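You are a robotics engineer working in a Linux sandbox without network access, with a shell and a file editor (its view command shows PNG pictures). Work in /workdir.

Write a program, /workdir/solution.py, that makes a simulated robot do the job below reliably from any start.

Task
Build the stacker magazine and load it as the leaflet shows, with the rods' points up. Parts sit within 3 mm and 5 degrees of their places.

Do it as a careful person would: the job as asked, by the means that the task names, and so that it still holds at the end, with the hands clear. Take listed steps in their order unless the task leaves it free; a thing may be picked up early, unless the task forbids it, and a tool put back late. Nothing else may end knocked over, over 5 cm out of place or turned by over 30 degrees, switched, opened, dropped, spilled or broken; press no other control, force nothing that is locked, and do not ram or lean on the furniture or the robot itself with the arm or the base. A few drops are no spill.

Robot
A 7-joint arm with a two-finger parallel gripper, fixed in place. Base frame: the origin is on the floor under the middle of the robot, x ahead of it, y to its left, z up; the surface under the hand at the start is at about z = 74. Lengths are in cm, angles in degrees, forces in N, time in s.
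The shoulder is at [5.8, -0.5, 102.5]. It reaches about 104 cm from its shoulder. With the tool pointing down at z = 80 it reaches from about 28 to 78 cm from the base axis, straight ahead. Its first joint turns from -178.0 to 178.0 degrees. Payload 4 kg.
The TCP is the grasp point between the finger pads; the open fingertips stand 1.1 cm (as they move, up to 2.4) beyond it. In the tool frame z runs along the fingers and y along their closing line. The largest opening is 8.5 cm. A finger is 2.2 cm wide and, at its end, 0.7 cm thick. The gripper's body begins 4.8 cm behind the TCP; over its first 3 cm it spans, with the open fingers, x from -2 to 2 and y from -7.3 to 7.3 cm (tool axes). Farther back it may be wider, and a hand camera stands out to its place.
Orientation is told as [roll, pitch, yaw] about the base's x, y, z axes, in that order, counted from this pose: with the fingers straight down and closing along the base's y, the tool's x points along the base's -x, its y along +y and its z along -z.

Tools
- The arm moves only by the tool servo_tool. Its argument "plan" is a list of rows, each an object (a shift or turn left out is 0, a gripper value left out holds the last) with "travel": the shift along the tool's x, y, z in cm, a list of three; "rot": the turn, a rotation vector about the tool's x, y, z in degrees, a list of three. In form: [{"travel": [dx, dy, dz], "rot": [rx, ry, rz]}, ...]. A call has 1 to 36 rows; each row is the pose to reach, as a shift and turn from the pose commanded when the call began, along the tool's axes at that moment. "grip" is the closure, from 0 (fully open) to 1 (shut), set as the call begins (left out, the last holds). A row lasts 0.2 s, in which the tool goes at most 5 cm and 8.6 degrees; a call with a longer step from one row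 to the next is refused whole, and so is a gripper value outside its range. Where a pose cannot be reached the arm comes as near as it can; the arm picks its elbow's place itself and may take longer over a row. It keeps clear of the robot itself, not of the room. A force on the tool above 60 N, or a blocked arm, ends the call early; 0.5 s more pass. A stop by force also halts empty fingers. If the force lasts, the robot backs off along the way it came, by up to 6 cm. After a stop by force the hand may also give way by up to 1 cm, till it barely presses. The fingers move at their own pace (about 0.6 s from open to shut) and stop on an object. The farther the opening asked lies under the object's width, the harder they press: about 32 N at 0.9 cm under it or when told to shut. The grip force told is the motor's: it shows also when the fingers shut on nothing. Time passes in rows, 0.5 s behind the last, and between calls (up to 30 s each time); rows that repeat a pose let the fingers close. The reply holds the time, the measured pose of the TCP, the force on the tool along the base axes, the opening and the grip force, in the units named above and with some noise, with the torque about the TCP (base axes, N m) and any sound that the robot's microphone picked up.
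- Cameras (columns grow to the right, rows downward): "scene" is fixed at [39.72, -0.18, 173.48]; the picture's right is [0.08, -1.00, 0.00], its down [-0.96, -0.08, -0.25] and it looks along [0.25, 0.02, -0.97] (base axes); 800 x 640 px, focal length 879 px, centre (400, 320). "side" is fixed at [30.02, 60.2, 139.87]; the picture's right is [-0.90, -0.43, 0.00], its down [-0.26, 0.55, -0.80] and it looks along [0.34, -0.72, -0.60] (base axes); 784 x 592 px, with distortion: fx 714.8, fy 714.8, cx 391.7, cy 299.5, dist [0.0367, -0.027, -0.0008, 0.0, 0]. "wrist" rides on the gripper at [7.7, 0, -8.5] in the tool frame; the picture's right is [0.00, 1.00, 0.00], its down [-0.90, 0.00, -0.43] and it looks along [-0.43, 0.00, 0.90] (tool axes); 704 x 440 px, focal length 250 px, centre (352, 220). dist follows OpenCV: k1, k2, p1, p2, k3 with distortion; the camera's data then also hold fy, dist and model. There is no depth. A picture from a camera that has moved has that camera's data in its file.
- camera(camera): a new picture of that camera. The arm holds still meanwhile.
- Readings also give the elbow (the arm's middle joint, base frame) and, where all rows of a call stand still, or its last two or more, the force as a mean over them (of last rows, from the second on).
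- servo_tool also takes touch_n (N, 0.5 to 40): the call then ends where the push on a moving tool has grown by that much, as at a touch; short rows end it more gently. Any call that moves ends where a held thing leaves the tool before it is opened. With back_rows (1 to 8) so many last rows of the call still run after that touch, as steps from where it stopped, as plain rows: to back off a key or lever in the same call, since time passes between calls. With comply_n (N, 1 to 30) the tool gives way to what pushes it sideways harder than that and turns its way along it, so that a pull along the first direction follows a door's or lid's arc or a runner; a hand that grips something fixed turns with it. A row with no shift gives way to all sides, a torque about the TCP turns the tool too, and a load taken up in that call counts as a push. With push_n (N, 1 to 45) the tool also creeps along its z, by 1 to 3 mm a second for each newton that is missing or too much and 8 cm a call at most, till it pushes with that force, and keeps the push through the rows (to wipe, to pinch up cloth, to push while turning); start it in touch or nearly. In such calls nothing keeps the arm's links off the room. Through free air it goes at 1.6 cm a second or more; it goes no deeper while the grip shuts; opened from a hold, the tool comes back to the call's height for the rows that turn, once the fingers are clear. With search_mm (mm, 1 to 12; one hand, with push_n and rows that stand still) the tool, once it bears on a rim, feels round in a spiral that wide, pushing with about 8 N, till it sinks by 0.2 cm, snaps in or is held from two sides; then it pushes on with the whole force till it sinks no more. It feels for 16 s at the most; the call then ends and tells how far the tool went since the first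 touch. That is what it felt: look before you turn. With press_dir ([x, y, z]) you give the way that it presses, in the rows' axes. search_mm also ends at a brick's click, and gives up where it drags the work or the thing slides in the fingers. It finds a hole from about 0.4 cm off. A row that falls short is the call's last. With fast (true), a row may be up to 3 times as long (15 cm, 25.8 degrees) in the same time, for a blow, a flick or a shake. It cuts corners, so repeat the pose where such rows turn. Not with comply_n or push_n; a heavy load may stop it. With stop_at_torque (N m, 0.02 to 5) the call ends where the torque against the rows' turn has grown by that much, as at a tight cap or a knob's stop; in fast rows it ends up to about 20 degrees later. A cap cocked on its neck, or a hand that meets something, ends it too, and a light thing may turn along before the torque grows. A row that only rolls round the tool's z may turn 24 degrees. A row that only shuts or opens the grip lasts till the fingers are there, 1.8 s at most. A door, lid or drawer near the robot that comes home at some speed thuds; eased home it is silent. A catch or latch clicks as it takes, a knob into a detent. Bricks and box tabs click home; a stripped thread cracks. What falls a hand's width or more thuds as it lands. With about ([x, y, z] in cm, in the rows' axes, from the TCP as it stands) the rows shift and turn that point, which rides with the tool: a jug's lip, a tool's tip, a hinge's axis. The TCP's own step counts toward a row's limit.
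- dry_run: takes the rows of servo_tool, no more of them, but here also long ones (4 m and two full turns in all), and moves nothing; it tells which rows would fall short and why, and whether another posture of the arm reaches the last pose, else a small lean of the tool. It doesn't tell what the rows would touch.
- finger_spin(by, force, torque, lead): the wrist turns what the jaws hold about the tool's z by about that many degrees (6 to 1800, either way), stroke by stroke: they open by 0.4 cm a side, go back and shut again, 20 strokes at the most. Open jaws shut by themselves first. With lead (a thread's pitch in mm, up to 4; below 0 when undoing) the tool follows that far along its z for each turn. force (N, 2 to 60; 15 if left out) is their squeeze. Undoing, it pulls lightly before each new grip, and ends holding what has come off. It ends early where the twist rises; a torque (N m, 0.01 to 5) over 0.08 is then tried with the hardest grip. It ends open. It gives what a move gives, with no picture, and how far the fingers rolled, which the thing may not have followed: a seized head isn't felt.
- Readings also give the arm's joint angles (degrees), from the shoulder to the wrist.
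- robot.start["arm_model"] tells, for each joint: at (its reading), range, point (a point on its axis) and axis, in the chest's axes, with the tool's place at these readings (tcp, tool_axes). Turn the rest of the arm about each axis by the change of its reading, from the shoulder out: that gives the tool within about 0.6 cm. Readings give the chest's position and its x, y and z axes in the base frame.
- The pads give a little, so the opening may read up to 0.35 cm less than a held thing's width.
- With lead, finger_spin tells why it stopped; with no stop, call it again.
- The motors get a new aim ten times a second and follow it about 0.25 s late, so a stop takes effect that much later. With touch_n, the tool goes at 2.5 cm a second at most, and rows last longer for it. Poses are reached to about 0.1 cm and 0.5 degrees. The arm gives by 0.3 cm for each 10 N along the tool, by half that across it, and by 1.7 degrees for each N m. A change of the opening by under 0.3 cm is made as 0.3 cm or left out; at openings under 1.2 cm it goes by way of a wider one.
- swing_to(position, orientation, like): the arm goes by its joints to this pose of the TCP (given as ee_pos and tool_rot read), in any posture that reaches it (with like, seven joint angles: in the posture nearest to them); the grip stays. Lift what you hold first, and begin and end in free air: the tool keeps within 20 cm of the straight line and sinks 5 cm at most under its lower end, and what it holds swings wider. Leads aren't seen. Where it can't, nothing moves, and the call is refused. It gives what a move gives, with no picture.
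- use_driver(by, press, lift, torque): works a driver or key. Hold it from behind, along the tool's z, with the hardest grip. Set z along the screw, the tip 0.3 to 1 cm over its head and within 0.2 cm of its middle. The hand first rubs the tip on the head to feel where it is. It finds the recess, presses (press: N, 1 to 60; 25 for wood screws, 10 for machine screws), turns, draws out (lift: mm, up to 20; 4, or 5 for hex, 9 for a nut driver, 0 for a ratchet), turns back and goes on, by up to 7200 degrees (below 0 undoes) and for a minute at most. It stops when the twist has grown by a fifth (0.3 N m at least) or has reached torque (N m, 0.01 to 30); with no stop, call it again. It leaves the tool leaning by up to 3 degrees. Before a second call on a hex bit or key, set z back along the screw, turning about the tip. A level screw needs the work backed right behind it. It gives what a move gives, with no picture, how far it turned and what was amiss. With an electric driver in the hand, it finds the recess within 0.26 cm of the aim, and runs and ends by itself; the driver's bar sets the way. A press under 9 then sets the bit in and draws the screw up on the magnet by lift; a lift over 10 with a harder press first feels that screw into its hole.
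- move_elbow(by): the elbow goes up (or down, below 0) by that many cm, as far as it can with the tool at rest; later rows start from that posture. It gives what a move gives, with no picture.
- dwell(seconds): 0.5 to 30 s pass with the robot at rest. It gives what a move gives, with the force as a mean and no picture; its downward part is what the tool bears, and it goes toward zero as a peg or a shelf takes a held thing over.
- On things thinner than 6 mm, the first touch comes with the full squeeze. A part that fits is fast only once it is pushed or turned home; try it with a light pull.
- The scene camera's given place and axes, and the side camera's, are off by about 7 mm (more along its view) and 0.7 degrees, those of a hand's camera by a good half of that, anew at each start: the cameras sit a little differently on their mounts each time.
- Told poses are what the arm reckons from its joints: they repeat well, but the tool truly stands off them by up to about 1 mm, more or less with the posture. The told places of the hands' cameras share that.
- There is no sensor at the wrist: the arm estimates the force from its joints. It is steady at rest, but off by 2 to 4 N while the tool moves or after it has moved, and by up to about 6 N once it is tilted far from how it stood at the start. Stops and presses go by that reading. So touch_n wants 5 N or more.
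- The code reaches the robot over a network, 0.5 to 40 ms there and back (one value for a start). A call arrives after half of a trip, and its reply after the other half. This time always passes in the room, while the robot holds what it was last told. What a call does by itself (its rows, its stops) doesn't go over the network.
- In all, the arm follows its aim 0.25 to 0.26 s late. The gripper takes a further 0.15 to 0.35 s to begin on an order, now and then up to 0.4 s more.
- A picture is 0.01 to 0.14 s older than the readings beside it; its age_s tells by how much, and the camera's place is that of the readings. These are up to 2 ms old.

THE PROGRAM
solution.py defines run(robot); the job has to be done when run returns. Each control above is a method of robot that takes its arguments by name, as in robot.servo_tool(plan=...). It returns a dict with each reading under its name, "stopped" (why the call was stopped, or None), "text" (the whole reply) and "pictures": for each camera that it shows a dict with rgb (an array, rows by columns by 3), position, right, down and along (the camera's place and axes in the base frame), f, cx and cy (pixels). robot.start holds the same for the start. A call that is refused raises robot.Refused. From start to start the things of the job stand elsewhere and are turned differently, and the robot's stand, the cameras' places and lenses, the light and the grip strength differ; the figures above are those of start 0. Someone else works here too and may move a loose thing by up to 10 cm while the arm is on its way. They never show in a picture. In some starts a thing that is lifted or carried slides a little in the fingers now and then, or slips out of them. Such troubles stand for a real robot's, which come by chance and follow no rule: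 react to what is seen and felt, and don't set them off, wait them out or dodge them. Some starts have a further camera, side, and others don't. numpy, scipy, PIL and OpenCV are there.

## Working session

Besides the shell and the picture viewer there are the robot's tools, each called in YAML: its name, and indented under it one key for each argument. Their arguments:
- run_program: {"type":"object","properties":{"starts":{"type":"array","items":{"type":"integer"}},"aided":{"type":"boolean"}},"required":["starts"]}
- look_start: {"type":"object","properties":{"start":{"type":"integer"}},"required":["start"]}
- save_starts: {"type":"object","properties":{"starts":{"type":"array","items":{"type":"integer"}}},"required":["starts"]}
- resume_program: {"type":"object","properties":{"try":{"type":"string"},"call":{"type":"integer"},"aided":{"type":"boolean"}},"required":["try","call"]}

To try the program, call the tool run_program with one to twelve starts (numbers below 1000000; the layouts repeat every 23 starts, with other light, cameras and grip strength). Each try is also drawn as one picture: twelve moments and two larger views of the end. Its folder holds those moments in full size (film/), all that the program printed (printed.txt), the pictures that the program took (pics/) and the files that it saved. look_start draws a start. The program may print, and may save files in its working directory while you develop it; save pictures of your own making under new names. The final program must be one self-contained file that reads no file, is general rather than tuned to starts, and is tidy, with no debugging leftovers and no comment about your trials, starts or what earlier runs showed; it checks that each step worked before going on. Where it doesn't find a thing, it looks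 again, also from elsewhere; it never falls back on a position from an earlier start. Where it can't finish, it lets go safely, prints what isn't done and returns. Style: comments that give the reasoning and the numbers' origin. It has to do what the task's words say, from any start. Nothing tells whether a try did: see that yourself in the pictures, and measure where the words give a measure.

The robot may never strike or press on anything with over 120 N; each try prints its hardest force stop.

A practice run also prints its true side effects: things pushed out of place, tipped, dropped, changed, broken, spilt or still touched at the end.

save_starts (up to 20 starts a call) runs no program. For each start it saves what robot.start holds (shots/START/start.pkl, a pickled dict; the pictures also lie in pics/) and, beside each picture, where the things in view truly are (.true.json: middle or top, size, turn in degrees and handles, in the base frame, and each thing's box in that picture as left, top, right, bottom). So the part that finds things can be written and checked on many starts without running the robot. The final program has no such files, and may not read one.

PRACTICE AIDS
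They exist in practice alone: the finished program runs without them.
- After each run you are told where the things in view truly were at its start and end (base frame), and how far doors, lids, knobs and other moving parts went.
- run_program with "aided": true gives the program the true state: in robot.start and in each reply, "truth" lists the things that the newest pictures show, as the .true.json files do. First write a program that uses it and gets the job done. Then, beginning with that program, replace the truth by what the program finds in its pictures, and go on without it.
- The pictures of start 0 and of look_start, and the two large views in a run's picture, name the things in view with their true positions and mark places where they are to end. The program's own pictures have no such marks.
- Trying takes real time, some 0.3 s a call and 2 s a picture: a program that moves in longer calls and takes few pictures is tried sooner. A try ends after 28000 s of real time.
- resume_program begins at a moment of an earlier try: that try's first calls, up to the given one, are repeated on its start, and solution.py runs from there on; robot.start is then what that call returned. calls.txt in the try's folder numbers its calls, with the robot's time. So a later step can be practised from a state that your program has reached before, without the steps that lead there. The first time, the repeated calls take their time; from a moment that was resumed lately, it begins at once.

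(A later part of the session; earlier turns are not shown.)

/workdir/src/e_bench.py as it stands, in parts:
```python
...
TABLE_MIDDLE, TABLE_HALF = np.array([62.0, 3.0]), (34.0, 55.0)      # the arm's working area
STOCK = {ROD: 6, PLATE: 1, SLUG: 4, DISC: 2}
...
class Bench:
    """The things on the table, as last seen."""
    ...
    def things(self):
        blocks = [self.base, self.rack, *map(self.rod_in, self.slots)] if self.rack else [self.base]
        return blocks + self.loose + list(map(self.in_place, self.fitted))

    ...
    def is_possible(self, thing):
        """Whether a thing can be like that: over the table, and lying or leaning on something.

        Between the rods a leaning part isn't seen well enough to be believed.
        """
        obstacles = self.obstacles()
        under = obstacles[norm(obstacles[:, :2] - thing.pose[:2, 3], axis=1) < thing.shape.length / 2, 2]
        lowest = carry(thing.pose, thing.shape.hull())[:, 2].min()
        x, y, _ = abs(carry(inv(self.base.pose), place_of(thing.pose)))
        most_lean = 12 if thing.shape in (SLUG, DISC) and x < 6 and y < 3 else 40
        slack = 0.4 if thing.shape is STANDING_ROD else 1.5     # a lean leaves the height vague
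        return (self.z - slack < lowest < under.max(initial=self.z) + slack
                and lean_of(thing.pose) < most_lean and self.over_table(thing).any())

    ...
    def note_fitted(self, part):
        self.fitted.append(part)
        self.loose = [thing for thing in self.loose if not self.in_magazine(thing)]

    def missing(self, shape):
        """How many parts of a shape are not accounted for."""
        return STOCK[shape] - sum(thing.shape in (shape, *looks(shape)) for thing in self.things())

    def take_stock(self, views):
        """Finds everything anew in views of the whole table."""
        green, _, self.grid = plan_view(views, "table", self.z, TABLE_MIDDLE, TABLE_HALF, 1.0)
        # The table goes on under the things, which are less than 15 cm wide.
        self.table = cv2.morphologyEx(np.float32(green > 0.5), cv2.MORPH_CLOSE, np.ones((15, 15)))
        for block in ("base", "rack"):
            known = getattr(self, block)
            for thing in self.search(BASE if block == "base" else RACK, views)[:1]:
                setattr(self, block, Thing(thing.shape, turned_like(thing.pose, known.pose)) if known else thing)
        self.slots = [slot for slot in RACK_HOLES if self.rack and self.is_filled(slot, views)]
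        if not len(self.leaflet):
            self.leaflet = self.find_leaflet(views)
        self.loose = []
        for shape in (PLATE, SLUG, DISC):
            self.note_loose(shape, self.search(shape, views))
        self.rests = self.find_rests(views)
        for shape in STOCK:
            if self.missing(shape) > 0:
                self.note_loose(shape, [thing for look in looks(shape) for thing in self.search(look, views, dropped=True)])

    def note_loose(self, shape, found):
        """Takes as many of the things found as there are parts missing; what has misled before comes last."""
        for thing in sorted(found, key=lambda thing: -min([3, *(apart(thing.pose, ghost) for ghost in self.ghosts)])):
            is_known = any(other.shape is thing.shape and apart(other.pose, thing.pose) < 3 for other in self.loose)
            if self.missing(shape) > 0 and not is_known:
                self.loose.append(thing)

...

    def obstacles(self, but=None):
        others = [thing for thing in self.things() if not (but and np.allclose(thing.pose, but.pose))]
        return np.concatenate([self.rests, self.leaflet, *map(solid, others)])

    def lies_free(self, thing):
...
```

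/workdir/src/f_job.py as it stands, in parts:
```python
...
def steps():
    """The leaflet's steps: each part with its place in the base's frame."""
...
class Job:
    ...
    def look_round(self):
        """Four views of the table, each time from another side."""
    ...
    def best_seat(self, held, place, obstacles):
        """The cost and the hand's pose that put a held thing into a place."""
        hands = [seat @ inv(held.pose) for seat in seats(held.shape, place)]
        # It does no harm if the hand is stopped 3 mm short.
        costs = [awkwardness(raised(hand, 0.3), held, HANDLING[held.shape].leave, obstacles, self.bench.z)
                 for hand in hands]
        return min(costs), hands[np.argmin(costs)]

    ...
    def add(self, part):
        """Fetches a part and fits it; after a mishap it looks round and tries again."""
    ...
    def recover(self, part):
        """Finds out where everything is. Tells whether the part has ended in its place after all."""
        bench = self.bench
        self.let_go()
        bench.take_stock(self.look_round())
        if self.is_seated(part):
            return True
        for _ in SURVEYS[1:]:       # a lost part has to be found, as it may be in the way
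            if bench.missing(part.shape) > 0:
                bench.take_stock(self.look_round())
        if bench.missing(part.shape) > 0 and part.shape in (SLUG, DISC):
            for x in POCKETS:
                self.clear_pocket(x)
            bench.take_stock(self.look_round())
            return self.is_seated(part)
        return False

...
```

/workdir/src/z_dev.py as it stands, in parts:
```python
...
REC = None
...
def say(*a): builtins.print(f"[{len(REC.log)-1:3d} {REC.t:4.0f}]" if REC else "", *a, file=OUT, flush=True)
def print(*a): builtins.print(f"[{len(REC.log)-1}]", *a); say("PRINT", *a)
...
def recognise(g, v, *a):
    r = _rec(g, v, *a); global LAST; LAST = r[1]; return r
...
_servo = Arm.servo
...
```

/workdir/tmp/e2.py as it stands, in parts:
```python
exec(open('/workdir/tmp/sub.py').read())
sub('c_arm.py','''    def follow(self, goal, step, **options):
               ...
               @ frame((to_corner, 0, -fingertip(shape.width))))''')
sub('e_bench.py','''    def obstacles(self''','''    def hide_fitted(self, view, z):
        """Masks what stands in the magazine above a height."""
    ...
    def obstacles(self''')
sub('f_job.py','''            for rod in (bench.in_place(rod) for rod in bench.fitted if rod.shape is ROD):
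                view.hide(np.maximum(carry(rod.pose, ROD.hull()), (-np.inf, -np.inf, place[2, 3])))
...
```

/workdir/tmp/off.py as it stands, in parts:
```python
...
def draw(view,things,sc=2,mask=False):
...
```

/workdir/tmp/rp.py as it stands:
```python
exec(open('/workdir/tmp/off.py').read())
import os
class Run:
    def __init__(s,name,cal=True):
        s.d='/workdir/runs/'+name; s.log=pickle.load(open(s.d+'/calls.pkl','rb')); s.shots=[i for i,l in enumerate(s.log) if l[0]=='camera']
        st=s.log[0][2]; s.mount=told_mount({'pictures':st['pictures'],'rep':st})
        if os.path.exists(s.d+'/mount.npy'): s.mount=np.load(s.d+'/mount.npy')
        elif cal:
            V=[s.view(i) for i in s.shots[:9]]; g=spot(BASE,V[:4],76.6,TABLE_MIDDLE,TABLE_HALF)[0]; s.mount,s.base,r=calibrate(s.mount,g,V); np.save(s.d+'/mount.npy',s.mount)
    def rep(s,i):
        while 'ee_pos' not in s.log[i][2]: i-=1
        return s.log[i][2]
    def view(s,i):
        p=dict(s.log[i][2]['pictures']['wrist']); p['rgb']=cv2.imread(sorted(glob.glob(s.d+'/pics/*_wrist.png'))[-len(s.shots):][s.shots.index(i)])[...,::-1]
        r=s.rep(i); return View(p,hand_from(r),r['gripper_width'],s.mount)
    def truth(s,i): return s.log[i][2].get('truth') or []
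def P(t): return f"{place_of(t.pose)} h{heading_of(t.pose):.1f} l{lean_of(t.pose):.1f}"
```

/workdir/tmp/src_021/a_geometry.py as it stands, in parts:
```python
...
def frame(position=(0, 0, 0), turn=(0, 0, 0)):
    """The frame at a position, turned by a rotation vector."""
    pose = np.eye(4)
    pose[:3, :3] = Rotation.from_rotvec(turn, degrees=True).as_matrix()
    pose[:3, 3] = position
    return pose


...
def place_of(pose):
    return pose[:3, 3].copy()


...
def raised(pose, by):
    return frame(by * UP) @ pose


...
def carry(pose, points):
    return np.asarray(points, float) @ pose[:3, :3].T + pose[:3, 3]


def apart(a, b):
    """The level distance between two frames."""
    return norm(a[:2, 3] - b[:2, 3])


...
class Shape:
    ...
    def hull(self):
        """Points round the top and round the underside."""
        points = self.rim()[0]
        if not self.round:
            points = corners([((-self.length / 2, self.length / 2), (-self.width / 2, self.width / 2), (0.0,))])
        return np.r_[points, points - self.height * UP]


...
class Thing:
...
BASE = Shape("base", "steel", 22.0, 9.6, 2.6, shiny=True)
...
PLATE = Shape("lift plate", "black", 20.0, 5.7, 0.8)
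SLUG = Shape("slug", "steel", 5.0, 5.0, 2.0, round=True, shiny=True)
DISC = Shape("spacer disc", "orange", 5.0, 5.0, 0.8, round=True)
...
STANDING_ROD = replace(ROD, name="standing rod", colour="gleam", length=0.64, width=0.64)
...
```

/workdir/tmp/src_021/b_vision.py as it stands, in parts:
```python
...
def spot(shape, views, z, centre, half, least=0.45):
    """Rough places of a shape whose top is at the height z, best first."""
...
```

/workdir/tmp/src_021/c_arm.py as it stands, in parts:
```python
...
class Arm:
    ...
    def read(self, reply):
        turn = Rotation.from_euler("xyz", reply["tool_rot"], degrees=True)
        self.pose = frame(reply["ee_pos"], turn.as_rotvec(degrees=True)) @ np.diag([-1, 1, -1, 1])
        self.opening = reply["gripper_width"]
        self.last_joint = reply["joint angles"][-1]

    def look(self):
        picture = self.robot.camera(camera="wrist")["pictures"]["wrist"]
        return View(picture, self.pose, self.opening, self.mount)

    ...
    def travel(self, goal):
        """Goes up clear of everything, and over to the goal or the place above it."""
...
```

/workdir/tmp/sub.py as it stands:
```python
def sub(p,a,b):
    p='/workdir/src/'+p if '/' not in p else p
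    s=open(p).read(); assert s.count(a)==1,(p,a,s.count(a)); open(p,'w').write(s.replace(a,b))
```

resume_program:
  try: "021_start7"
  call: 318
  aided: true

```text
start 7: the program ran to its end; ended at 824 s after 138 calls; force stops 0; side effects: none; picture: runs/023_start7/film.png
truly, at the start (base frame, cm): guide rod middle [59.8, 36.7, 78.9], turned -89.0 degrees; guide rod middle [59.9, 32.1, 78.9], turned -89.0 degrees; guide rod middle [59.9, 27.5, 78.9], turned -89.0 degrees; guide rod middle [64.6, 36.7, 78.9], turned -89.0 degrees; guide rod middle [64.7, 32.1, 78.9], turned -89.0 degrees; guide rod middle [64.7, 27.5, 78.9], turned -89.0 degrees; lift plate middle [54.6, 12.3, 75.2], turned 53.0 degrees; sawn slug middle [53.2, -3.1, 75.0], turned -15.0 degrees; sawn slug middle [81.9, 13.4, 75.0], turned 83.0 degrees; spacer disc middle [76.5, -10.0, 75.6], turned -62.0 degrees; sawn slug middle [65.8, -11.5, 75.0], turned -83.0 degrees; sawn slug middle [60.5, -27.2, 75.0], turned 45.0 degrees; spacer disc middle [80.4, -17.4, 75.6], turned -62.0 degrees; plate rest middle [57.0, 9.9, 74.6], turned -91.0 degrees; pad rest middle [78.5, -13.7, 74.6], turned -62.0 degrees; magazine base middle [69.5, 10.0, 75.3], turned -90.0 degrees
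truly, at the end (base frame, cm): guide rod middle [67.7, 15.2, 79.1], turned -105.0 degrees; guide rod middle [71.3, 10.0, 79.1], turned -88.0 degrees; guide rod middle [71.3, 15.2, 79.1], turned -120.0 degrees; guide rod middle [67.7, 4.8, 79.1], turned -90.0 degrees; guide rod middle [67.7, 10.0, 79.1], turned -152.0 degrees; guide rod middle [71.3, 4.8, 79.1], turned -104.0 degrees; lift plate middle [69.5, 10.0, 77.0], turned 90.0 degrees; sawn slug middle [69.6, 12.6, 78.4], turned 60.0 degrees; sawn slug middle [69.5, 12.7, 81.2], turned 158.0 degrees; spacer disc middle [69.6, 7.3, 79.8], turned -157.0 degrees; sawn slug middle [69.5, 7.4, 78.4], turned 22.0 degrees; sawn slug middle [69.5, 7.4, 81.2], turned -157.0 degrees; spacer disc middle [69.6, 12.7, 79.8], turned 41.0 degrees; magazine base middle [69.5, 10.0, 75.3], turned -90.0 degrees; plate rest middle [57.0, 9.9, 74.6], turned -91.0 degrees; leaflet middle [99.1, 11.5, 87.3], turned -82.0 degrees
[1] [('slug', [-2.5, 0.1, 1.8], 0), ('disc', [2.7, 0.0, 3.2], 0), ('slug', [2.7, 0.0, 1.8], 0), ('slug', [1.9, -0.6, 6.1], 129), ('disc', [-2.6, 0.0, 3.2], 0)]
[54] the slug is not where it was; looking again
```

```bash
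cd /workdir && cut -c1-200 runs/023_start7/log.txt | head -50
```

```text
[  1    0] PRINT [('slug', [-2.5, 0.1, 1.8], 0), ('disc', [2.7, 0.0, 3.2], 0), ('slug', [2.7, 0.0, 1.8], 0), ('slug', [1.9, -0.6, 6.1], 129), ('disc', [-2.6, 0.0, 3.2], 0)]
[  9  583] take_stock  -> None 0 slots [0, 0, 1, 0]()
[ 16  600] is_seated slug@[-2.6  0.   5.6]h0l0.0 -> False 
[ 24  609] take_stock  -> None 0 slots [0, 0, 1, 0]()
[ 33  627] take_stock  -> None 0 slots [0, 0, 0, 0]()
[ 33  627] choose  -> slug@[81.95 13.57 75.97]h0l0.0 
[ 36  640] refresh slug@[81.98 13.57 75.97]h0l0.0 -> True sup 1.00 TRUE [82.0, 13.5, 75.0] y83.0 t0
[ 38  643] refresh slug@[81.96 13.57 75.97]h0l0.0 -> True sup 1.00 TRUE [82.0, 13.5, 75.0] y83.0 t0
[ 38  643] refresh slug@[81.97 13.57 75.97]h0l0.0 -> True sup 1.00 TRUE [82.0, 13.5, 75.0] y83.0 t0
[ 42  650] take  -> None w4.96
[ 45  654] check_hold  -> None held [-0.06  0.02  1.15]h16l19.9 mid [69.47 13.18 85.52] TRUE [69.5, 13.2, 85.5] y158.0 t0
[ 45  654] refresh base@[69.46 10.04 76.57]h-90l0.0 -> True sup 1.00 TRUE [69.5, 10.0, 75.3] y-90.0 t0
[ 47  660] insert [69.44 12.31 83.27]h90l19.9 -> True [69.47 12.36 83.25]h90l19.7
[ 51  664] is_seated slug@[-2.6  0.   5.6]h0l0.0 -> True 
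[ 51  664] choose  -> slug@[90.15 -8.39 75.99]h-2l35.6 
[ 54  669] refresh slug@[90.15 -8.39 75.99]h-2l35.6 -> False sup 0.00 TRUE [69.5, 7.4, 78.4] y22.0 t0
[ 54  669] PRINT the slug is not where it was; looking again
[ 62  679] take_stock  -> None 0 slots [0, 0, 1, 0]()
[ 69  695] is_seated slug@[2.6 0.  5.6]h0l0.0 -> False 
[ 77  703] take_stock  -> None 0 slots [0, 0, 1, 0]()
[ 86  721] take_stock  -> None 0 slots [0, 0, 1, 0]()
[ 93  742] clear_pocket -2.60 -> None w0.0
[103  768] clear_pocket 2.60 -> None w8.53
[112  779] take_stock  -> None 0 slots [0, 0, 0, 0]()
[119  792] is_seated slug@[2.6 0.  5.6]h0l0.0 -> False 
[119  792] choose  -> slug@[60.53 -8.24 75.97]h0l0.0 
[122  798] refresh slug@[60.53 -8.22 75.97]h0l0.0 -> True sup 1.00 TRUE [60.5, -8.2, 75.0] y98.0 t180
[124  801] refresh slug@[60.49 -8.19 75.97]h0l0.0 -> True sup 1.00 TRUE [60.5, -8.2, 75.0] y98.0 t180
[124  801] refresh slug@[60.51 -8.2  75.97]h0l0.0 -> True sup 0.94 TRUE [60.5, -8.2, 75.0] y98.0 t180
[128  808] take  -> None w4.96
[131  813] check_hold  -> None held [-0.07  0.    0.87]h-15l0.2 mid [69.48 12.92 85.65] TRUE [69.5, 12.9, 85.7] y-157.0 t180
[131  813] refresh base@[69.49 10.02 76.57]h-90l0.0 -> True sup 1.00 TRUE [69.5, 10.0, 75.3] y-90.0 t0
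[133  819] insert [69.48  7.48 83.04]h90l0.2 -> True [69.51  7.53 83.05]h90l0.2
[137  822] is_seated slug@[2.6 0.  5.6]h0l0.0 -> True 
```

```bash
cd /workdir && python - <<'E'
exec(open('tmp/sub.py').read())
sub('e_bench.py','''        obstacles = self.obstacles()
        under = obstacles[norm(obstacles[:, :2] - thing.pose[:2, 3], axis=1) < thing.shape.length / 2, 2]
        lowest = carry(thing.pose, thing.shape.hull())[:, 2].min()
        x, y, _ = abs(carry(inv(self.base.pose), place_of(thing.pose)))
        most_lean = 12 if thing.shape in (SLUG, DISC) and x < 6 and y < 3 else 40
''','''        solids = self.solids()
        under = solids[norm(solids[:, :2] - thing.pose[:2, 3], axis=1) < thing.shape.length / 2 + 0.5, 2]
        lowest = carry(thing.pose, thing.shape.hull())[:, 2].min()
        x, y, _ = abs(carry(inv(self.base.pose), place_of(thing.pose)))
        most_lean = 12 if thing.shape in (SLUG, DISC) and (x < 6 and y < 3 or not len(under)) else 40
''')
sub('e_bench.py','''    def obstacles(self, but=None):
        others = [thing for thing in self.things() if not (but and np.allclose(thing.pose, but.pose))]
        return np.concatenate([self.rests, self.leaflet, *map(solid, others)])
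''','''    def solids(self, but=None):
        others = [thing for thing in self.things() if not (but and np.allclose(thing.pose, but.pose))]
        return np.concatenate([self.rests, *map(solid, others)])

    def obstacles(self, but=None):
        return np.r_[self.solids(but), self.leaflet]
''')
E
cat > tmp/t_stock.py <<'E'
# replays every take_stock of the runs and compares with the truth
exec(open('/workdir/tmp/rp.py').read())
import re
KEY={'slug':SLUG,'disc':DISC,'plate':PLATE}
for name in sys.argv[1:]:
    r=Run(name); b=Bench()
    V=[r.view(i) for i in r.shots[:4]]
    g=spot(BASE,V,76.6,TABLE_MIDDLE,TABLE_HALF)[0]; b.base=recognise([g],V)[0]; b.take_stock(V)
    parts=list(steps()); n=0; out=[f"{name} {[b.missing(s) for s in STOCK]}"]
    for l in open(r.d+'/log.txt'):
        m=re.match(r'\[ *(\d+) +\d+\] (.*)',l)
        if not m: continue
        i,t=int(m[1]),m[2]
        if t.startswith('is_seated') and 'True' in t: b.note_fitted(parts[n]); n+=1
        if t.startswith('take_stock') and i>30:
            ids=[k for k in r.shots if k<=i][-4:]; V=[r.view(k) for k in ids]; b.take_stock(V)
            tr=[t for k in ids for t in r.truth(k)]
            bad=[]
            for th in b.loose:
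                c=carry(th.pose,(0,0,-th.shape.height/2 if th.shape is not STANDING_ROD else -4.3))
                d=min([norm(c-x['centre']) for x in tr if x['name'].endswith(th.shape.name.split()[-1])],default=99)
                if d>2: bad.append(th.shape.name+P(th))
            miss=[b.missing(s) for s in STOCK]
            out.append(f"{i}:"+("ok" if not any(miss) and not bad else f"{miss}{bad}"))
    print(' '.join(out),flush=True)
E
(timeout 570 python tmp/t_stock.py 021_start7 021_start6 021_start4 020_start15 018_start10 > tmp/s1.txt 2>&1 &  timeout 570 python tmp/t_stock.py 021_start14 021_start12 021_start17 019_start18 019_start3 020_start18 > tmp/s2.txt 2>&1; wait); cat tmp/s1.txt tmp/s2.txt
```

```text
021_start7 [0, 0, 0, 0] 220:ok 319:[0, 0, 1, 0][] 337:[0, 0, 1, 0][] 373:[0, 0, 1, 0][] 390:[0, 0, 0, 0]['slug[90.53 -9.6  77.54] h0.0 l11.9'] 401:[0, 0, 1, 0][] 421:[0, 0, 1, 0][] 438:[0, 0, 1, 0][] 449:[0, 0, 1, 0][] 467:[0, 0, 1, 0][] 484:[0, 0, 1, 0][]
021_start6 [0, 0, 0, 0] 169:[0, 0, 0, 0]['lift plate[61.69 10.96 74.71] h-90.1 l4.6', 'slug[81.37  5.42 76.  ] h0.0 l0.0', 'slug[ 82.98 -11.64  76.  ] h0.0 l0.0', 'slug[83.48 18.05 76.  ] h0.0 l0.0', 'slug[ 55.51 -13.38  76.  ] h0.0 l0.0', 'spacer disc[ 70.07 -19.65  76.04] h-0.0 l0.9', 'spacer disc[ 71.17 -11.33  76.13] h-0.0 l2.6'] 245:ok 295:[0, 0, 0, 1][] 310:[0, 0, 0, 1][] 319:[0, 0, 0, 1][] 360:ok 405:ok
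021_start4 [0, 0, 0, 0] 170:ok 273:ok 321:ok 348:ok
020_start15 [0, 0, 0, 0] 234:ok 276:ok
021_start14 [0, 0, 0, 0] 169:ok 201:ok 239:ok 340:ok 362:ok 409:ok 456:ok 520:ok
021_start12 [0, 0, 0, 0] 169:ok 212:ok 258:ok 340:ok
021_start17 [0, 0, 0, 0] 131:ok 190:ok 212:ok 235:ok 258:ok 280:ok
019_start18 [0, 0, 0, 0] 105:ok 177:[0, 0, 0, 0]['standing rod[61.38 25.08 82.6 ] h0.0 l0.0'] 197:[1, 0, 0, 0][] 210:[1, 0, 0, 0][] 219:[0, 0, 0, 0]['standing rod[ 38.38 -26.82  82.6 ] h0.0 l0.0'] 295:ok
019_start3 [0, 0, 0, 0] 95:ok 191:ok
020_start18 [0, 0, 0, 0]
```

```bash
cd /workdir && cat > tmp/t7.py <<'E'
exec(open('/workdir/tmp/rp.py').read())
R=Run('021_start7')
t=Thing(SLUG,frame((90.53,-9.6,77.54)))
ims=[draw(R.view(i),[t],1) for i in [s for s in R.shots if s<=390][-4:]]
cv2.imwrite('tmp/o.png',np.vstack([np.hstack(ims[:2]),np.hstack(ims[2:])]))
E
python tmp/t7.py
```

```text
(no output)
```

View /workdir/tmp/o.png

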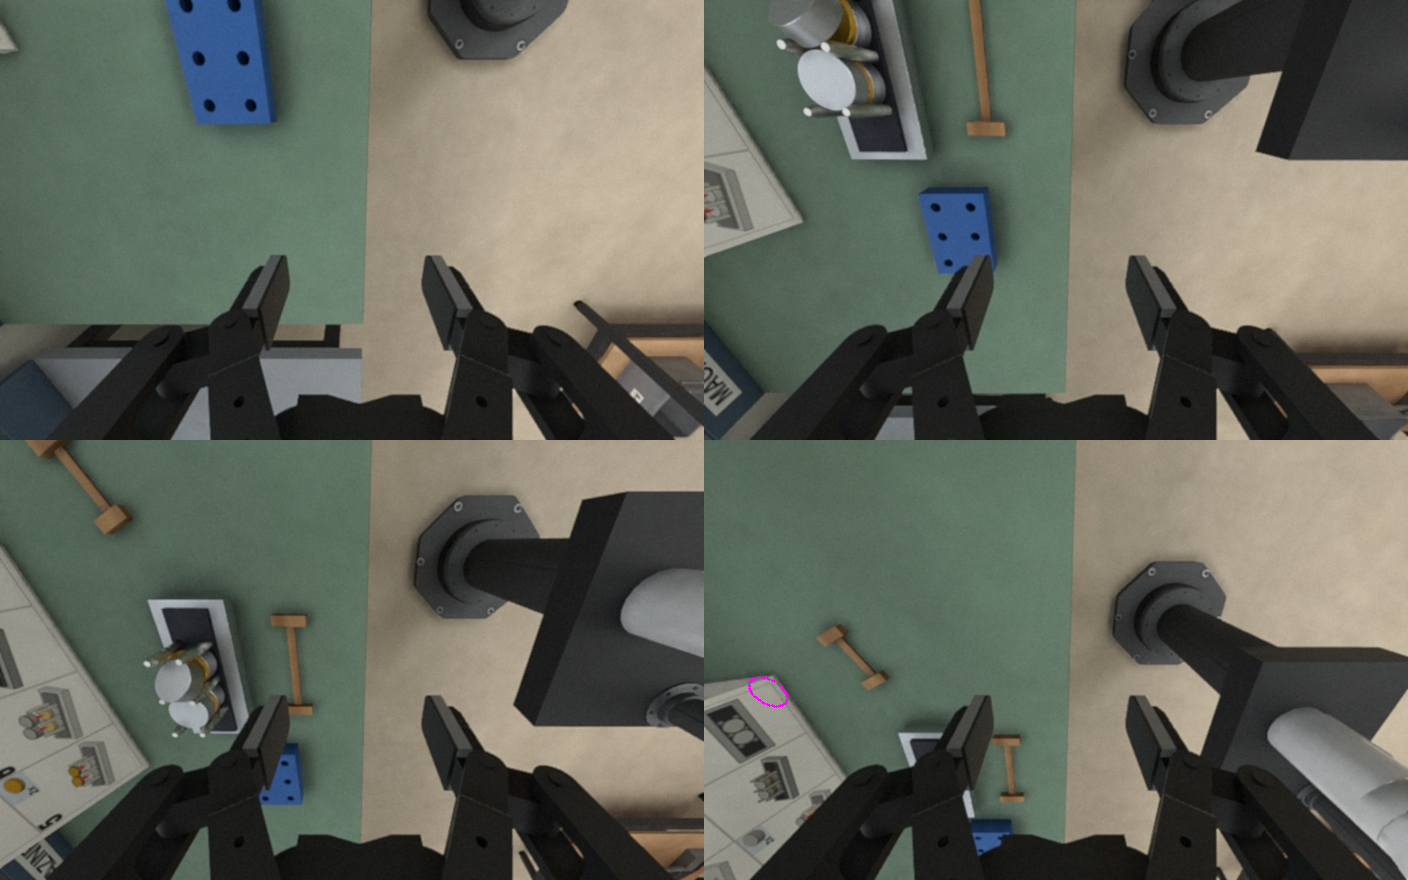

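```bash
cd /workdir && python - <<'E'
exec(open('tmp/sub.py').read())
sub('e_bench.py','''    def take_stock(self, views):''','''    def is_doubtful(self, thing):
        """Whether something has misled at that place before."""
        return any(apart(thing.pose, ghost) < 3 for ghost in self.ghosts)

    def is_lost(self, shape):
        return self.missing(shape) > 0 or any(thing.shape is shape and self.is_doubtful(thing) for thing in self.loose)

    def take_stock(self, views):''')
sub('e_bench.py','''        for thing in sorted(found, key=lambda thing: -min([3, *(apart(thing.pose, ghost) for ghost in self.ghosts)])):''','''        for thing in sorted(found, key=self.is_doubtful):''')
sub('f_job.py','''            if bench.missing(part.shape) > 0:
                bench.take_stock(self.look_round())
        if bench.missing(part.shape) > 0 and part.shape in (SLUG, DISC):''','''            if bench.is_lost(part.shape):
                bench.take_stock(self.look_round())
        if bench.is_lost(part.shape) and part.shape in (SLUG, DISC):''')
E
cat > tmp/exp_mag.py <<'E'

# drops slugs and discs over the magazine, at a random offset from the pocket
_put = Job.put
DONE = set()
def put(job, part):
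    arm, bench = job.arm, job.bench
    key = len(bench.fitted)
    if part.shape in (SLUG, DISC) and key not in DONE:
        DONE.add(key)
        cost, hand = job.best_seat(arm.held, bench.base.pose @ part.pose, bench.obstacles())
        if cost < np.inf:
            a, r = RNG.uniform(0, 6.28), RNG.uniform(0.5, 2.2)
            h = arm.held
            arm.travel(frame((r * np.cos(a), r * np.sin(a), 0)) @ hand)
            say("INJ", h.shape.name, carry(inv(bench.base.pose), place_of(arm.aim @ h.pose)))
            arm.held = None; _servo(arm, [arm.aim], grip=1 - (h.shape.width + 1) / 8.5); _servo(arm, [raised(arm.aim, 2)] * 3)
            arm.look(); inbase(job)
            arm.held = h; _servo(arm, [arm.aim], grip=1)
    return _put(job, part)
def inbase(job):
    say("STATE", [(t["name"][-4:], np.round(carry(inv(job.bench.base.pose), t["centre"]), 1).tolist(), t["tilt"]) for t in REC.truth if t["name"][-4:] in ("slug", "disc") and 4 < t["tilt"] < 176])
Job.put = put
ATTEMPTS = 6
E
sh tmp/mkexp.sh tmp/exp_mag.py; cat tmp/sum.py
```

```text
1621 solution.py
import sys,re,glob,pickle,numpy as np
def vec(s): return np.array([float(x) for x in s.replace(',',' ').split()])
for d in sorted(glob.glob('/workdir/runs/'+sys.argv[1]+'*')):
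    L=pickle.load(open(d+'/calls.pkl','rb')); out=[]; last=0
    for l in open(d+'/log.txt'):
        m=re.match(r'\[ *(\d+) +\d+\] (.*)',l)
        if not m: continue
        i,t=int(m[1]),m[2]
        m=re.match(r'check_hold +-> (None).*mid \[(.*?)\] TRUE \[(.*?)\] y\S+ t(\d+)',t)
        if m:
            e=vec(m[2])-vec(m[3])
            if np.linalg.norm(e[:2])>.25 or abs(e[2])>.3 or int(m[4])>2: out.append(f"[{i}] hold sup{m[1]} err{np.round(e,2)} tilt{m[4]}")
        m=re.match(r'refresh (.*?)@\[(.*?)\].*-> (\w+) sup (\S+)(?: TRUE \[(.*?)\])?',t)
        if m and (m[3]=='False' or m[5] and np.linalg.norm((vec(m[2])-vec(m[5]))[:2])>.35): out.append(f"[{i}] {t[:110]}")
        if t.startswith('insert'):
            if i-last>4 or 'False' in t: out.append(f"[{i}] insert calls {i-last} {'False' in t and 'FAILED' or ''}")
        if re.match('STOP|PRINT|set_aside|INJ|blunt|examine|nudge',t) or 'is_seated' in t and 'False' in t: out.append(f"[{i}] {t[:130]}")
        if t.startswith('cpu'): out.append(t[:8])
        last=i
    F=max(np.linalg.norm(r.get('contact_force',0)) for _,_,r in L)
    print(d.split('/')[-1],f"maxF {F:.0f}",'; '.join(out))
```

run_program:
  starts: [17,19,22,0]
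  aided: true

```text
start 17: the program ran to its end; ended at 1731 s after 914 calls; force stops 0; side effects: none; picture: runs/024_start17/film.png
truly, at the start (base frame, cm): guide rod middle [50.1, 32.1, 78.9], turned -89.0 degrees; guide rod middle [50.2, 27.5, 78.9], turned -89.0 degrees; guide rod middle [50.3, 22.9, 78.9], turned -89.0 degrees; guide rod middle [54.9, 32.2, 78.9], turned -89.0 degrees; guide rod middle [55.0, 27.6, 78.9], turned -89.0 degrees; guide rod middle [55.1, 23.0, 78.9], turned -89.0 degrees; lift plate middle [40.4, -4.3, 74.4], turned -95.0 degrees; sawn slug middle [59.3, -32.9, 75.0], turned 106.0 degrees; sawn slug middle [71.8, -16.1, 75.0], turned 176.0 degrees; spacer disc middle [61.2, -11.5, 75.6], turned -91.0 degrees; sawn slug middle [53.8, -14.8, 75.0], turned 89.0 degrees; sawn slug middle [78.4, -26.6, 75.0], turned 39.0 degrees; spacer disc middle [61.1, -19.9, 75.6], turned -91.0 degrees; rod block middle [52.6, 27.5, 75.5], turned -89.0 degrees
truly, at the end (base frame, cm): guide rod middle [57.7, 10.3, 79.1], turned -106.0 degrees; guide rod middle [61.3, 5.0, 79.1], turned -86.0 degrees; guide rod middle [61.3, 10.2, 79.1], turned -116.0 degrees; guide rod middle [57.7, -0.2, 79.1], turned -119.0 degrees; guide rod middle [57.7, 5.0, 79.1], turned -149.0 degrees; guide rod middle [61.3, -0.2, 79.1], turned -106.0 degrees; lift plate middle [59.5, 5.0, 77.0], turned 90.0 degrees; sawn slug middle [59.5, 2.4, 78.4], turned 180.0 degrees; sawn slug middle [49.9, -13.8, 76.5], turned -108.0 degrees; spacer disc middle [59.2, 7.6, 79.8], turned -62.0 degrees; sawn slug middle [59.5, 7.7, 78.4], turned 146.0 degrees; sawn slug middle [59.5, 7.7, 81.2], turned 144.0 degrees; spacer disc middle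 [59.6, 2.4, 79.8], turned -40.0 degrees; magazine base middle [59.5, 5.0, 75.3], turned -90.0 degrees; plate rest middle [47.5, 5.0, 74.6], turned -90.0 degrees; leaflet middle [83.4, 10.7, 87.3], turned -88.0 degrees
[179] the slug slipped out of the fingers; looking again
[280] the slug slipped out of the fingers; looking again
[382] the spacer disc slipped out of the fingers; looking again
[411] the spacer disc slipped out of the fingers; looking again
[512] the slug slipped out of the fingers; looking again
[598] no slug is in sight; looking again
[660] no slug is in sight; looking again
[723] no slug is in sight; looking again
[786] no slug is in sight; looking again
[849] no slug is in sight; looking again
[912] no slug is in sight; looking again
[912] Stopped: a slug could not be fitted. Not fitted: slug.

start 19: the program ran to its end; ended at 1159 s after 656 calls; force stops 0; side effects: mg pad0 on the floor; picture: runs/024_start19/film.png
truly, at the start (base frame, cm): guide rod middle [52.1, 41.3, 78.9], turned -95.0 degrees; guide rod middle [51.6, 36.7, 78.9], turned -95.0 degrees; guide rod middle [51.2, 32.1, 78.9], turned -95.0 degrees; guide rod middle [56.8, 40.8, 78.9], turned -95.0 degrees; guide rod middle [56.4, 36.2, 78.9], turned -95.0 degrees; guide rod middle [56.0, 31.7, 78.9], turned -95.0 degrees; lift plate middle [44.3, 17.3, 75.1], turned -72.0 degrees; sawn slug middle [41.5, -0.7, 75.0], turned 1.0 degrees; sawn slug middle [56.6, -20.8, 75.0], turned 95.0 degrees; spacer disc middle [66.3, -6.4, 75.6], turned -104.0 degrees; sawn slug middle [48.0, -18.9, 75.0], turned 36.0 degrees; sawn slug middle [50.3, -7.1, 75.0], turned -135.0 degrees; spacer disc middle [64.2, -14.6, 75.6], turned -104.0 degrees; plate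 rest middle [47.7, 18.3, 74.6], turned -86.0 degrees; magazine base middle [59.5, 15.0, 75.3], turned -90.0 degrees; rod block middle [54.0, 36.5, 75.5], turned -95.0 degrees
truly, at the end (base frame, cm): guide rod middle [57.7, 20.2, 79.1], turned -120.0 degrees; guide rod middle [61.3, 15.0, 79.1], turned -91.0 degrees; guide rod middle [61.3, 20.2, 79.1], turned -118.0 degrees; guide rod middle [57.7, 9.8, 79.1], turned -135.0 degrees; guide rod middle [57.7, 15.0, 79.1], turned -151.0 degrees; guide rod middle [61.3, 9.8, 79.1], turned -104.0 degrees; lift plate middle [59.5, 15.0, 77.0], turned -90.0 degrees; sawn slug middle [59.6, 17.6, 78.4], turned -92.0 degrees; sawn slug middle [56.6, -20.8, 75.0], turned 95.0 degrees; spacer disc middle [15.7, -10.0, 0.4], turned 55.0 degrees; sawn slug middle [48.0, -18.9, 75.0], turned 36.0 degrees; sawn slug middle [59.5, 12.3, 78.4], turned -4.0 degrees; spacer disc middle [59.5, 17.6, 79.8], turned 18.0 degrees; magazine base middle [59.5, 15.0, 75.3], turned -90.0 degrees; leaflet middle [78.7, 25.0, 87.3], turned -90.0 degrees; plate rest middle [47.7, 18.3, 74.6], turned -86.0 degrees
[178] the slug slipped out of the fingers; looking again
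[207] the slug slipped out of the fingers; looking again
[237] the spacer disc slipped out of the fingers; looking again
[339] the spacer disc slipped out of the fingers; looking again
[402] no spacer disc is in sight; looking again
[465] no spacer disc is in sight; looking again
[528] no spacer disc is in sight; looking again
[591] no spacer disc is in sight; looking again
[654] no spacer disc is in sight; looking again
[654] Stopped: a spacer disc could not be fitted. Not fitted: spacer disc, slug, slug.

start 22: the program ran to its end; ended at 846 s after 472 calls; force stops 0; side effects: none; picture: runs/024_start22/film.png
truly, at the start (base frame, cm): guide rod middle [61.8, 36.0, 78.9], turned -118.0 degrees; guide rod middle [59.7, 32.0, 78.9], turned -118.0 degrees; guide rod middle [57.5, 27.9, 78.9], turned -118.0 degrees; guide rod middle [66.1, 33.8, 78.9], turned -118.0 degrees; guide rod middle [63.9, 29.7, 78.9], turned -118.0 degrees; guide rod middle [61.8, 25.7, 78.9], turned -118.0 degrees; lift plate middle [44.0, 4.5, 75.1], turned 123.0 degrees; sawn slug middle [48.5, -11.9, 75.0], turned -43.0 degrees; sawn slug middle [56.5, -16.5, 75.0], turned -92.0 degrees; spacer disc middle [67.6, -11.8, 75.6], turned -87.0 degrees; sawn slug middle [47.4, -20.3, 75.0], turned -94.0 degrees; sawn slug middle [44.2, -28.6, 75.0], turned 152.0 degrees; spacer disc middle [68.0, -20.1, 75.6], turned -87.0 degrees; plate rest middle [47.5, 5.0, 74.6], turned -90.0 degrees; magazine base middle [59.5, 5.0, 75.3], turned -90.0 degrees; rod block middle [61.8, 30.8, 75.5], turned -118.0 degrees
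truly, at the end (base frame, cm): guide rod middle [57.7, 5.0, 79.1], turned -135.0 degrees; guide rod middle [61.3, -0.3, 79.1], turned -180.0 degrees; guide rod middle [61.3, 10.2, 79.1], turned -119.0 degrees; guide rod middle [57.7, -0.2, 79.1], turned -121.0 degrees; guide rod middle [57.7, 10.2, 79.1], turned -136.0 degrees; guide rod middle [61.3, 5.0, 79.1], turned -106.0 degrees; lift plate middle [59.5, 5.0, 77.0], turned -90.0 degrees; sawn slug middle [59.6, 7.6, 81.2], turned -70.0 degrees; sawn slug middle [59.4, 2.4, 81.2], turned 13.0 degrees; spacer disc middle [59.6, 7.6, 79.8], turned 48.0 degrees; sawn slug middle [59.5, 7.6, 78.4], turned 24.0 degrees; sawn slug middle [59.5, 2.4, 78.4], turned -53.0 degrees; spacer disc middle [59.6, 2.3, 79.8], turned -50.0 degrees; magazine base middle [59.5, 5.0, 75.3], turned -90.0 degrees; plate rest middle [47.5, 5.0, 74.6], turned -90.0 degrees; leaflet middle [85.2, -2.9, 87.3], turned -93.0 degrees
[179] the slug slipped out of the fingers; looking again
[276] the slug slipped out of the fingers; looking again
[325] the spacer disc slipped out of the fingers; looking again
[354] the spacer disc slipped out of the fingers; looking again
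[383] the slug slipped out of the fingers; looking again
[457] the slug slipped out of the fingers; looking again
[471] The magazine is built and loaded.

start 0: the program ran to its end; ended at 1183 s after 651 calls; force stops 0; side effects: none; picture: runs/024_start0/film.png
truly, at the start (base frame, cm): guide rod middle [70.4, 25.8, 78.9], turned -93.0 degrees; guide rod middle [70.1, 21.2, 78.9], turned -93.0 degrees; guide rod middle [69.9, 16.6, 78.9], turned -93.0 degrees; guide rod middle [75.2, 25.5, 78.9], turned -93.0 degrees; guide rod middle [74.9, 20.9, 78.9], turned -93.0 degrees; guide rod middle [74.7, 16.3, 78.9], turned -93.0 degrees; lift plate middle [53.6, -17.0, 74.4], turned -176.0 degrees; sawn slug middle [75.6, 5.0, 75.0], turned 140.0 degrees; sawn slug middle [75.6, -6.4, 75.0], turned -113.0 degrees; spacer disc middle [76.8, -13.9, 75.6], turned -94.0 degrees; sawn slug middle [41.9, 1.2, 75.0], turned -76.0 degrees; sawn slug middle [51.5, -27.2, 75.0], turned 27.0 degrees; spacer disc middle [76.1, -22.3, 75.6], turned -94.0 degrees; plate rest middle [52.5, 0.0, 74.6], turned -90.0 degrees; pad rest middle [76.4, -18.1, 74.6], turned -94.0 degrees
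truly, at the end (base frame, cm): guide rod middle [66.0, -4.9, 79.1], turned -87.0 degrees; guide rod middle [65.8, 0.3, 79.1], turned -173.0 degrees; guide rod middle [65.6, 5.5, 79.1], turned -136.0 degrees; guide rod middle [62.5, -5.1, 79.1], turned -87.0 degrees; guide rod middle [62.2, 0.1, 79.1], turned -118.0 degrees; guide rod middle [62.0, 5.3, 79.1], turned -130.0 degrees; lift plate middle [64.0, 0.2, 77.0], turned 93.0 degrees; sawn slug middle [63.9, 2.7, 81.2], turned 153.0 degrees; sawn slug middle [64.2, -2.4, 81.2], turned 150.0 degrees; spacer disc middle [64.0, 2.8, 79.8], turned 80.0 degrees; sawn slug middle [63.9, 2.9, 78.4], turned 62.0 degrees; sawn slug middle [64.1, -2.5, 78.4], turned 6.0 degrees; spacer disc middle [64.1, -2.4, 79.8], turned -144.0 degrees; magazine base middle [64.0, 0.2, 75.3], turned -87.0 degrees; plate rest middle [50.1, 0.6, 74.6], turned -75.0 degrees; pad rest middle [76.4, -18.1, 74.6], turned -94.0 degrees
[177] the slug slipped out of the fingers; looking again
[206] the slug slipped out of the fingers; looking again
[306] the spacer disc slipped out of the fingers; looking again
[413] the spacer disc slipped out of the fingers; looking again
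[514] the slug slipped out of the fingers; looking again
[565] the slug slipped out of the fingers; looking again
[650] The magazine is built and loaded.
```

```bash
cd /workdir && for s in 17 19 22 0; do echo == $s; grep -E "INJ|STATE|clear_pocket|PRINT|take_stock|STOP|set_aside|nudge" runs/024_start$s/log.txt | cut -c1-150 | sed 's/  */ /g; s/-> None//; s/take_stock *0 slots/TS/; s/ slipped out of the fingers; looking again//' | awk 'NR>1' | head -48 | tr '\n' ';'; echo; done
```

```text
== 17
[175 342] INJ slug [-3.3 1.51 10.15];[178 344] STATE [('slug', [-2.3, 0.8, 3.4], 117)];[179 346] PRINT the slug;[188 355] TS [0, 0, 1, 0]();[205 388] TS [0, 0, 1, 0]();[213 403] TS [0, 0, 1, 0]();[224 440] clear_pocket -2.60  w8.53;[231 453] clear_pocket 2.60  w0.0;[239 462] TS [0, 0, 0, 0]();[276 536] INJ slug [ 0.71 -0.07 10.16];[279 538] STATE [('slug', [2.8, 0.0, 3.3], 131)];[280 540] PRINT the slug;[290 553] TS [0, 0, 1, 0]();[306 583] TS [0, 0, 1, 0]();[315 601] TS [0, 0, 1, 0]();[321 620] clear_pocket -2.60  w0.0;[331 645] clear_pocket 2.60  w8.47;[340 655] TS [0, 0, 0, 0]();[378 729] INJ spacer disc [-2.74 -1.7 8.71];[381 731] STATE [];[382 733] PRINT the spacer disc;[392 746] TS [0, 0, 0, 0](spacer disc@[59.49 7.56 80.17]h-0l3.1);[407 774] INJ spacer disc [ 1.61 -0.32 8.7 ];[410 777] STATE [('disc', [3.7, 0.2, 5.1], 120)];[411 778] PRINT the spacer disc;[420 788] TS [0, 0, 0, 1]();[437 818] TS [0, 0, 0, 1]();[445 830] TS [0, 0, 0, 1]();[452 851] clear_pocket -2.60  w0.0;[462 877] clear_pocket 2.60  w8.47;[471 889] TS [0, 0, 0, 0]();[508 959] INJ slug [-3.38 1.72 10.02];[511 961] STATE [('slug', [-2.5, 1.8, 6.1], 90)];[512 962] PRINT the slug;[522 976] TS [0, 0, 1, 0]();[538 1007] TS [0, 0, 1, 0]();[547 1026] TS [0, 0, 1, 0]();[557 1059] clear_pocket -2.60  w8.53;[564 1073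] clear_pocket 2.60  w0.0;[573 1086] TS [0, 0, 1, 0]();[598 1135] PRINT no slug is in sight; looking again;[607 1148] TS [0, 0, 1, 0]();[622 1173] TS [0, 0, 1, 0]();[631 1192] TS [0, 0, 1, 0]();[638 1215] clear_pocket -2.60  w0.0;[644 1226] clear_pocket 2.60  w0.0;[653 1238] TS [0, 0, 1, 0]();[660 1254] PRINT no slug is in sight; looking again;
== 19
[174 323] INJ slug [-4.42 0.03 10.1 ];[177 325] STATE [];[178 326] PRINT the slug;[187 335] TS [0, 0, 1, 0]();[203 370] INJ slug [ 1.9 1.01 10.12];[206 372] STATE [];[207 373] PRINT the slug;[217 386] TS [0, 0, 1, 0]();[233 418] INJ spacer disc [-1.64 0.33 8.71];[236 420] STATE [('disc', [-3.7, 0.2, 5.3], 110)];[237 422] PRINT the spacer disc;[247 434] TS [0, 0, 0, 1]();[262 457] TS [0, 0, 0, 1]();[271 474] TS [0, 0, 0, 1]();[282 511] clear_pocket -2.60  w8.47;[289 524] clear_pocket 2.60  w0.0;[298 536] TS [0, 0, 0, 0]();[335 601] INJ spacer disc [ 2.93 -1.88 8.73];[338 603] STATE [('disc', [4.0, -2.0, 5.3], 75)];[339 604] PRINT the spacer disc;[348 613] TS [0, 0, 0, 1]();[365 645] TS [0, 0, 0, 1]();[373 658] TS [0, 0, 0, 1]();[380 678] clear_pocket -2.60  w0.0;[386 688] clear_pocket 2.60  w0.0;[394 696] TS [0, 0, 0, 1]();[402 714] PRINT no spacer disc is in sight; looking again;[412 727] TS [0, 0, 0, 1]();[428 754] TS [0, 0, 0, 1]();[437 771] TS [0, 0, 0, 1]();[443 787] clear_pocket -2.60  w0.0;[449 798] clear_pocket 2.60  w0.0;[458 810] TS [0, 0, 0, 1]();[465 824] PRINT no spacer disc is in sight; looking again;[475 838] TS [0, 0, 0, 1]();[490 860] TS [0, 0, 0, 1]();[499 877] TS [0, 0, 0, 1]();[506 897] clear_pocket -2.60  w0.0;[512 908] clear_pocket 2.60  w0.0;[521 919] TS [0, 0, 0, 1]();[528 935] PRINT no spacer disc is in sight; looking again;[537 944] TS [0, 0, 0, 1]();[554 974] TS [0, 0, 0, 1]();[562 987] TS [0, 0, 0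, 1]();[569 1008] clear_pocket -2.60  w0.0;[575 1018] clear_pocket 2.60  w0.0;[583 1026] TS [0, 0, 0, 1]();[591 1045] PRINT no spacer disc is in sight; looking again;
== 22
[175 333] INJ slug [-0.82 0.37 10.12];[178 335] STATE [('slug', [-2.9, 0.2, 3.3], 128)];[179 337] PRINT the slug;[188 346] TS [0, 0, 1, 0]();[205 378] TS [0, 0, 1, 0]();[213 394] TS [0, 0, 1, 0]();[224 428] clear_pocket -2.60  w8.53;[231 440] clear_pocket 2.60  w0.0;[239 449] TS [0, 0, 0, 0]();[276 520] STOP stopped in row 6: the held thing left the tool; the commanded pose is now the measured one;[276 520] PRINT the slug;[285 531] TS [0, 0, 0, 0]();[321 601] INJ spacer disc [-2.58 -0.66 8.73];[324 604] STATE [];[325 605] PRINT the spacer disc;[335 618] TS [0, 0, 0, 0](spacer disc@[59.51 7.68 80.11]h-0l1.7);[350 647] INJ spacer disc [ 3.83 -0.54 8.72];[353 649] STATE [];[354 651] PRINT the spacer disc;[363 661] TS [0, 0, 0, 0](spacer disc@[59.44 2.47 80.17]h0l3.7);[379 694] INJ slug [-2.08 0.32 10.09];[382 696] STATE [('slug', [-2.1, 0.9, 6.0], 135)];[383 697] PRINT the slug;[393 710] TS [0, 0, 1, 0]();[409 740] TS [0, 0, 1, 0]();[418 759] TS [0, 0, 0, 0](slug@[60.23 7.45 83.02]h-0l10.9);[453 817] INJ slug [ 2.3 -0.51 10.13];[456 819] STATE [];[457 820] PRINT the slug;[467 834] TS [0, 0, 0, 0](slug@[59.39 2.45 82.17]h0l0.0);[471 845] PRINT The magazine is built and loaded.;
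== 0
[173 322] INJ slug [-3.9 -0.82 10.11];[176 324] STATE [];[177 325] PRINT the slug;[186 335] TS [0, 0, 0, 0](slug@[64.4 2.68 79.4 ]h-0l4.0);[202 368] INJ slug [ 2.43 -0.55 10.16];[205 370] STATE [('slug', [2.3, -0.1, 3.4], 90)];[206 372] PRINT the slug;[215 381] TS [0, 0, 1, 0]();[231 411] TS [0, 0, 1, 0]();[240 430] TS [0, 0, 1, 0]();[246 450] clear_pocket -2.60  w0.0;[257 479] clear_pocket 2.60  w8.51;[266 490] TS [0, 0, 0, 0]();[302 557] INJ spacer disc [-3.34 1.05 8.77];[305 560] STATE [('disc', [-3.9, 1.4, 5.4], 71)];[306 561] PRINT the spacer disc;[316 574] TS [0, 0, 0, 1]();[331 598] TS [0, 0, 0, 1]();[340 615] TS [0, 0, 0, 1]();[351 652] clear_pocket -2.60  w8.48;[358 668] clear_pocket 2.60  w0.0;[366 676] TS [0, 0, 0, 0]();[409 751] INJ spacer disc [3.2 0.41 8.8 ];[412 753] STATE [('disc', [3.9, 1.7, 5.3], 68)];[413 754] PRINT the spacer disc;[423 767] TS [0, 0, 0, 1]();[440 798] TS [0, 0, 0, 1]();[448 810] TS [0, 0, 0, 1]();[454 826] clear_pocket -2.60  w0.0;[464 852] clear_pocket 2.60  w8.51;[473 863] TS [0, 0, 0, 0]();[510 930] INJ slug [-3.13 -2.1 10.21];[513 932] STATE [];[514 933] PRINT the slug;[524 946] TS [0, 0, 0, 0]();[561 1015] INJ slug [ 2.88 0.43 10.22];[564 1017] STATE [('slug', [3.2, 1.6, 6.3], 53)];[565 1019] PRINT the slug;[574 1028] TS [0, 0, 1, 0]();[589 1054] TS [0, 0, 1, 0]();[598 1074] TS [0, 0, 1, 0]();[605 1098] clear_pocket -2.60  w0.0;[616 1128] clear_pocket 2.60  w8.51;[625 1139] TS [0, 0, 0, 0]();[650 1182] PRINT The magazine is built and loaded.;
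```

```bash
cd /workdir && python - <<'E'
import pickle,numpy as np
def tl(run,a,b,key):
    L=pickle.load(open(f'/workdir/runs/{run}/calls.pkl','rb')); last=None
    for i in range(a,min(b,len(L))):
        t=L[i][2].get('truth')
        if L[i][0]=='camera' and t:
            s=[(x['centre'],x['yaw'],x['tilt']) for x in t if key in x['name']]
            if s and s!=last: print(i,s); last=s
    return L
L=tl('024_start19',336,400,'disc')
for i in range(374,387): r=L[i][2]; print(i,L[i][1].keys(),r.get('ee_pos'),r.get('gripper_width'),r.get('contact_force'),str(r.get('stopped'))[:40],[l for l in r.get('text','').split('\n') if 'sound' in l or 'thud' in l])
print()
tl('024_start0',1,700,'base'); L=tl('024_start0',1,700,'plate rest')
E
```

```text
338 [([57.5, 11.0, 81.9], -9.0, 75), ([59.5, 17.6, 79.8], 18.0, 180)]
388 [([15.5, -10.6, 3.8], -106.0, 8), ([59.5, 17.6, 79.8], 18.0, 180)]
390 [([15.5, -10.6, 3.8], 150.0, 8), ([59.5, 17.6, 79.8], 18.0, 180)]
392 [([15.5, -10.6, 3.8], 44.0, 8), ([59.5, 17.6, 79.8], 18.0, 180)]
394 [([15.5, -10.6, 3.8], -61.0, 8), ([59.5, 17.6, 79.8], 18.0, 180)]
396 [([15.7, -10.0, 0.4], 55.0, 0), ([59.5, 17.6, 79.8], 18.0, 180)]
374 dict_keys(['plan']) [59.32, 19.92, 91.29] 1.47 [-1.1, 1.4, 1.5] None []
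375 dict_keys(['plan']) [59.5, 17.52, 90.03] 1.47 [-1.4, 1.0, 2.0] None []
376 dict_keys(['plan', 'grip']) [59.51, 17.51, 90.03] 8.51 [-1.4, 1.0, 2.0] None []
377 dict_keys(['plan']) [59.51, 17.56, 87.2] 8.51 [0.1, -0.3, 1.6] None []
378 dict_keys(['plan', 'touch_n']) [59.54, 17.54, 82.83] 8.51 [0.0, 0.3, 3.6] None []
379 dict_keys(['plan', 'grip']) [59.54, 17.56, 82.88] 0.0 [-0.3, 0.0, 3.1] None []
380 dict_keys(['plan']) [59.54, 17.56, 90.02] 0.0 [-0.3, 0.6, -0.2] None []
381 dict_keys(['plan']) [59.51, 12.31, 89.99] 0.0 [-0.2, 0.8, 0.9] None []
382 dict_keys(['plan', 'grip']) [59.52, 12.32, 89.99] 8.51 [-0.1, 0.8, 0.8] None []
383 dict_keys(['plan']) [59.47, 12.38, 86.44] 8.51 [0.3, 0.7, 0.9] None []
384 dict_keys(['plan', 'touch_n']) [59.58, 12.37, 82.11] 8.51 [-0.7, 0.7, 3.0] None []
385 dict_keys(['plan', 'grip']) [59.57, 12.37, 82.1] 0.0 [-0.7, 0.8, 3.1] None ['heard: thud']
386 dict_keys(['plan']) [59.57, 12.39, 90.05] 0.0 [-1.1, 0.6, -1.1] None []

2 [([64.5, 0.0, 75.3], -90.0, 0)]
360 [([64.0, 0.2, 75.3], -87.0, 0)]
2 [([52.5, 0.0, 74.6], -90.0, 0)]
513 [([50.2, 0.6, 74.6], -75.0, 0)]
543 [([50.1, 0.6, 74.6], -75.0, 0)]
```

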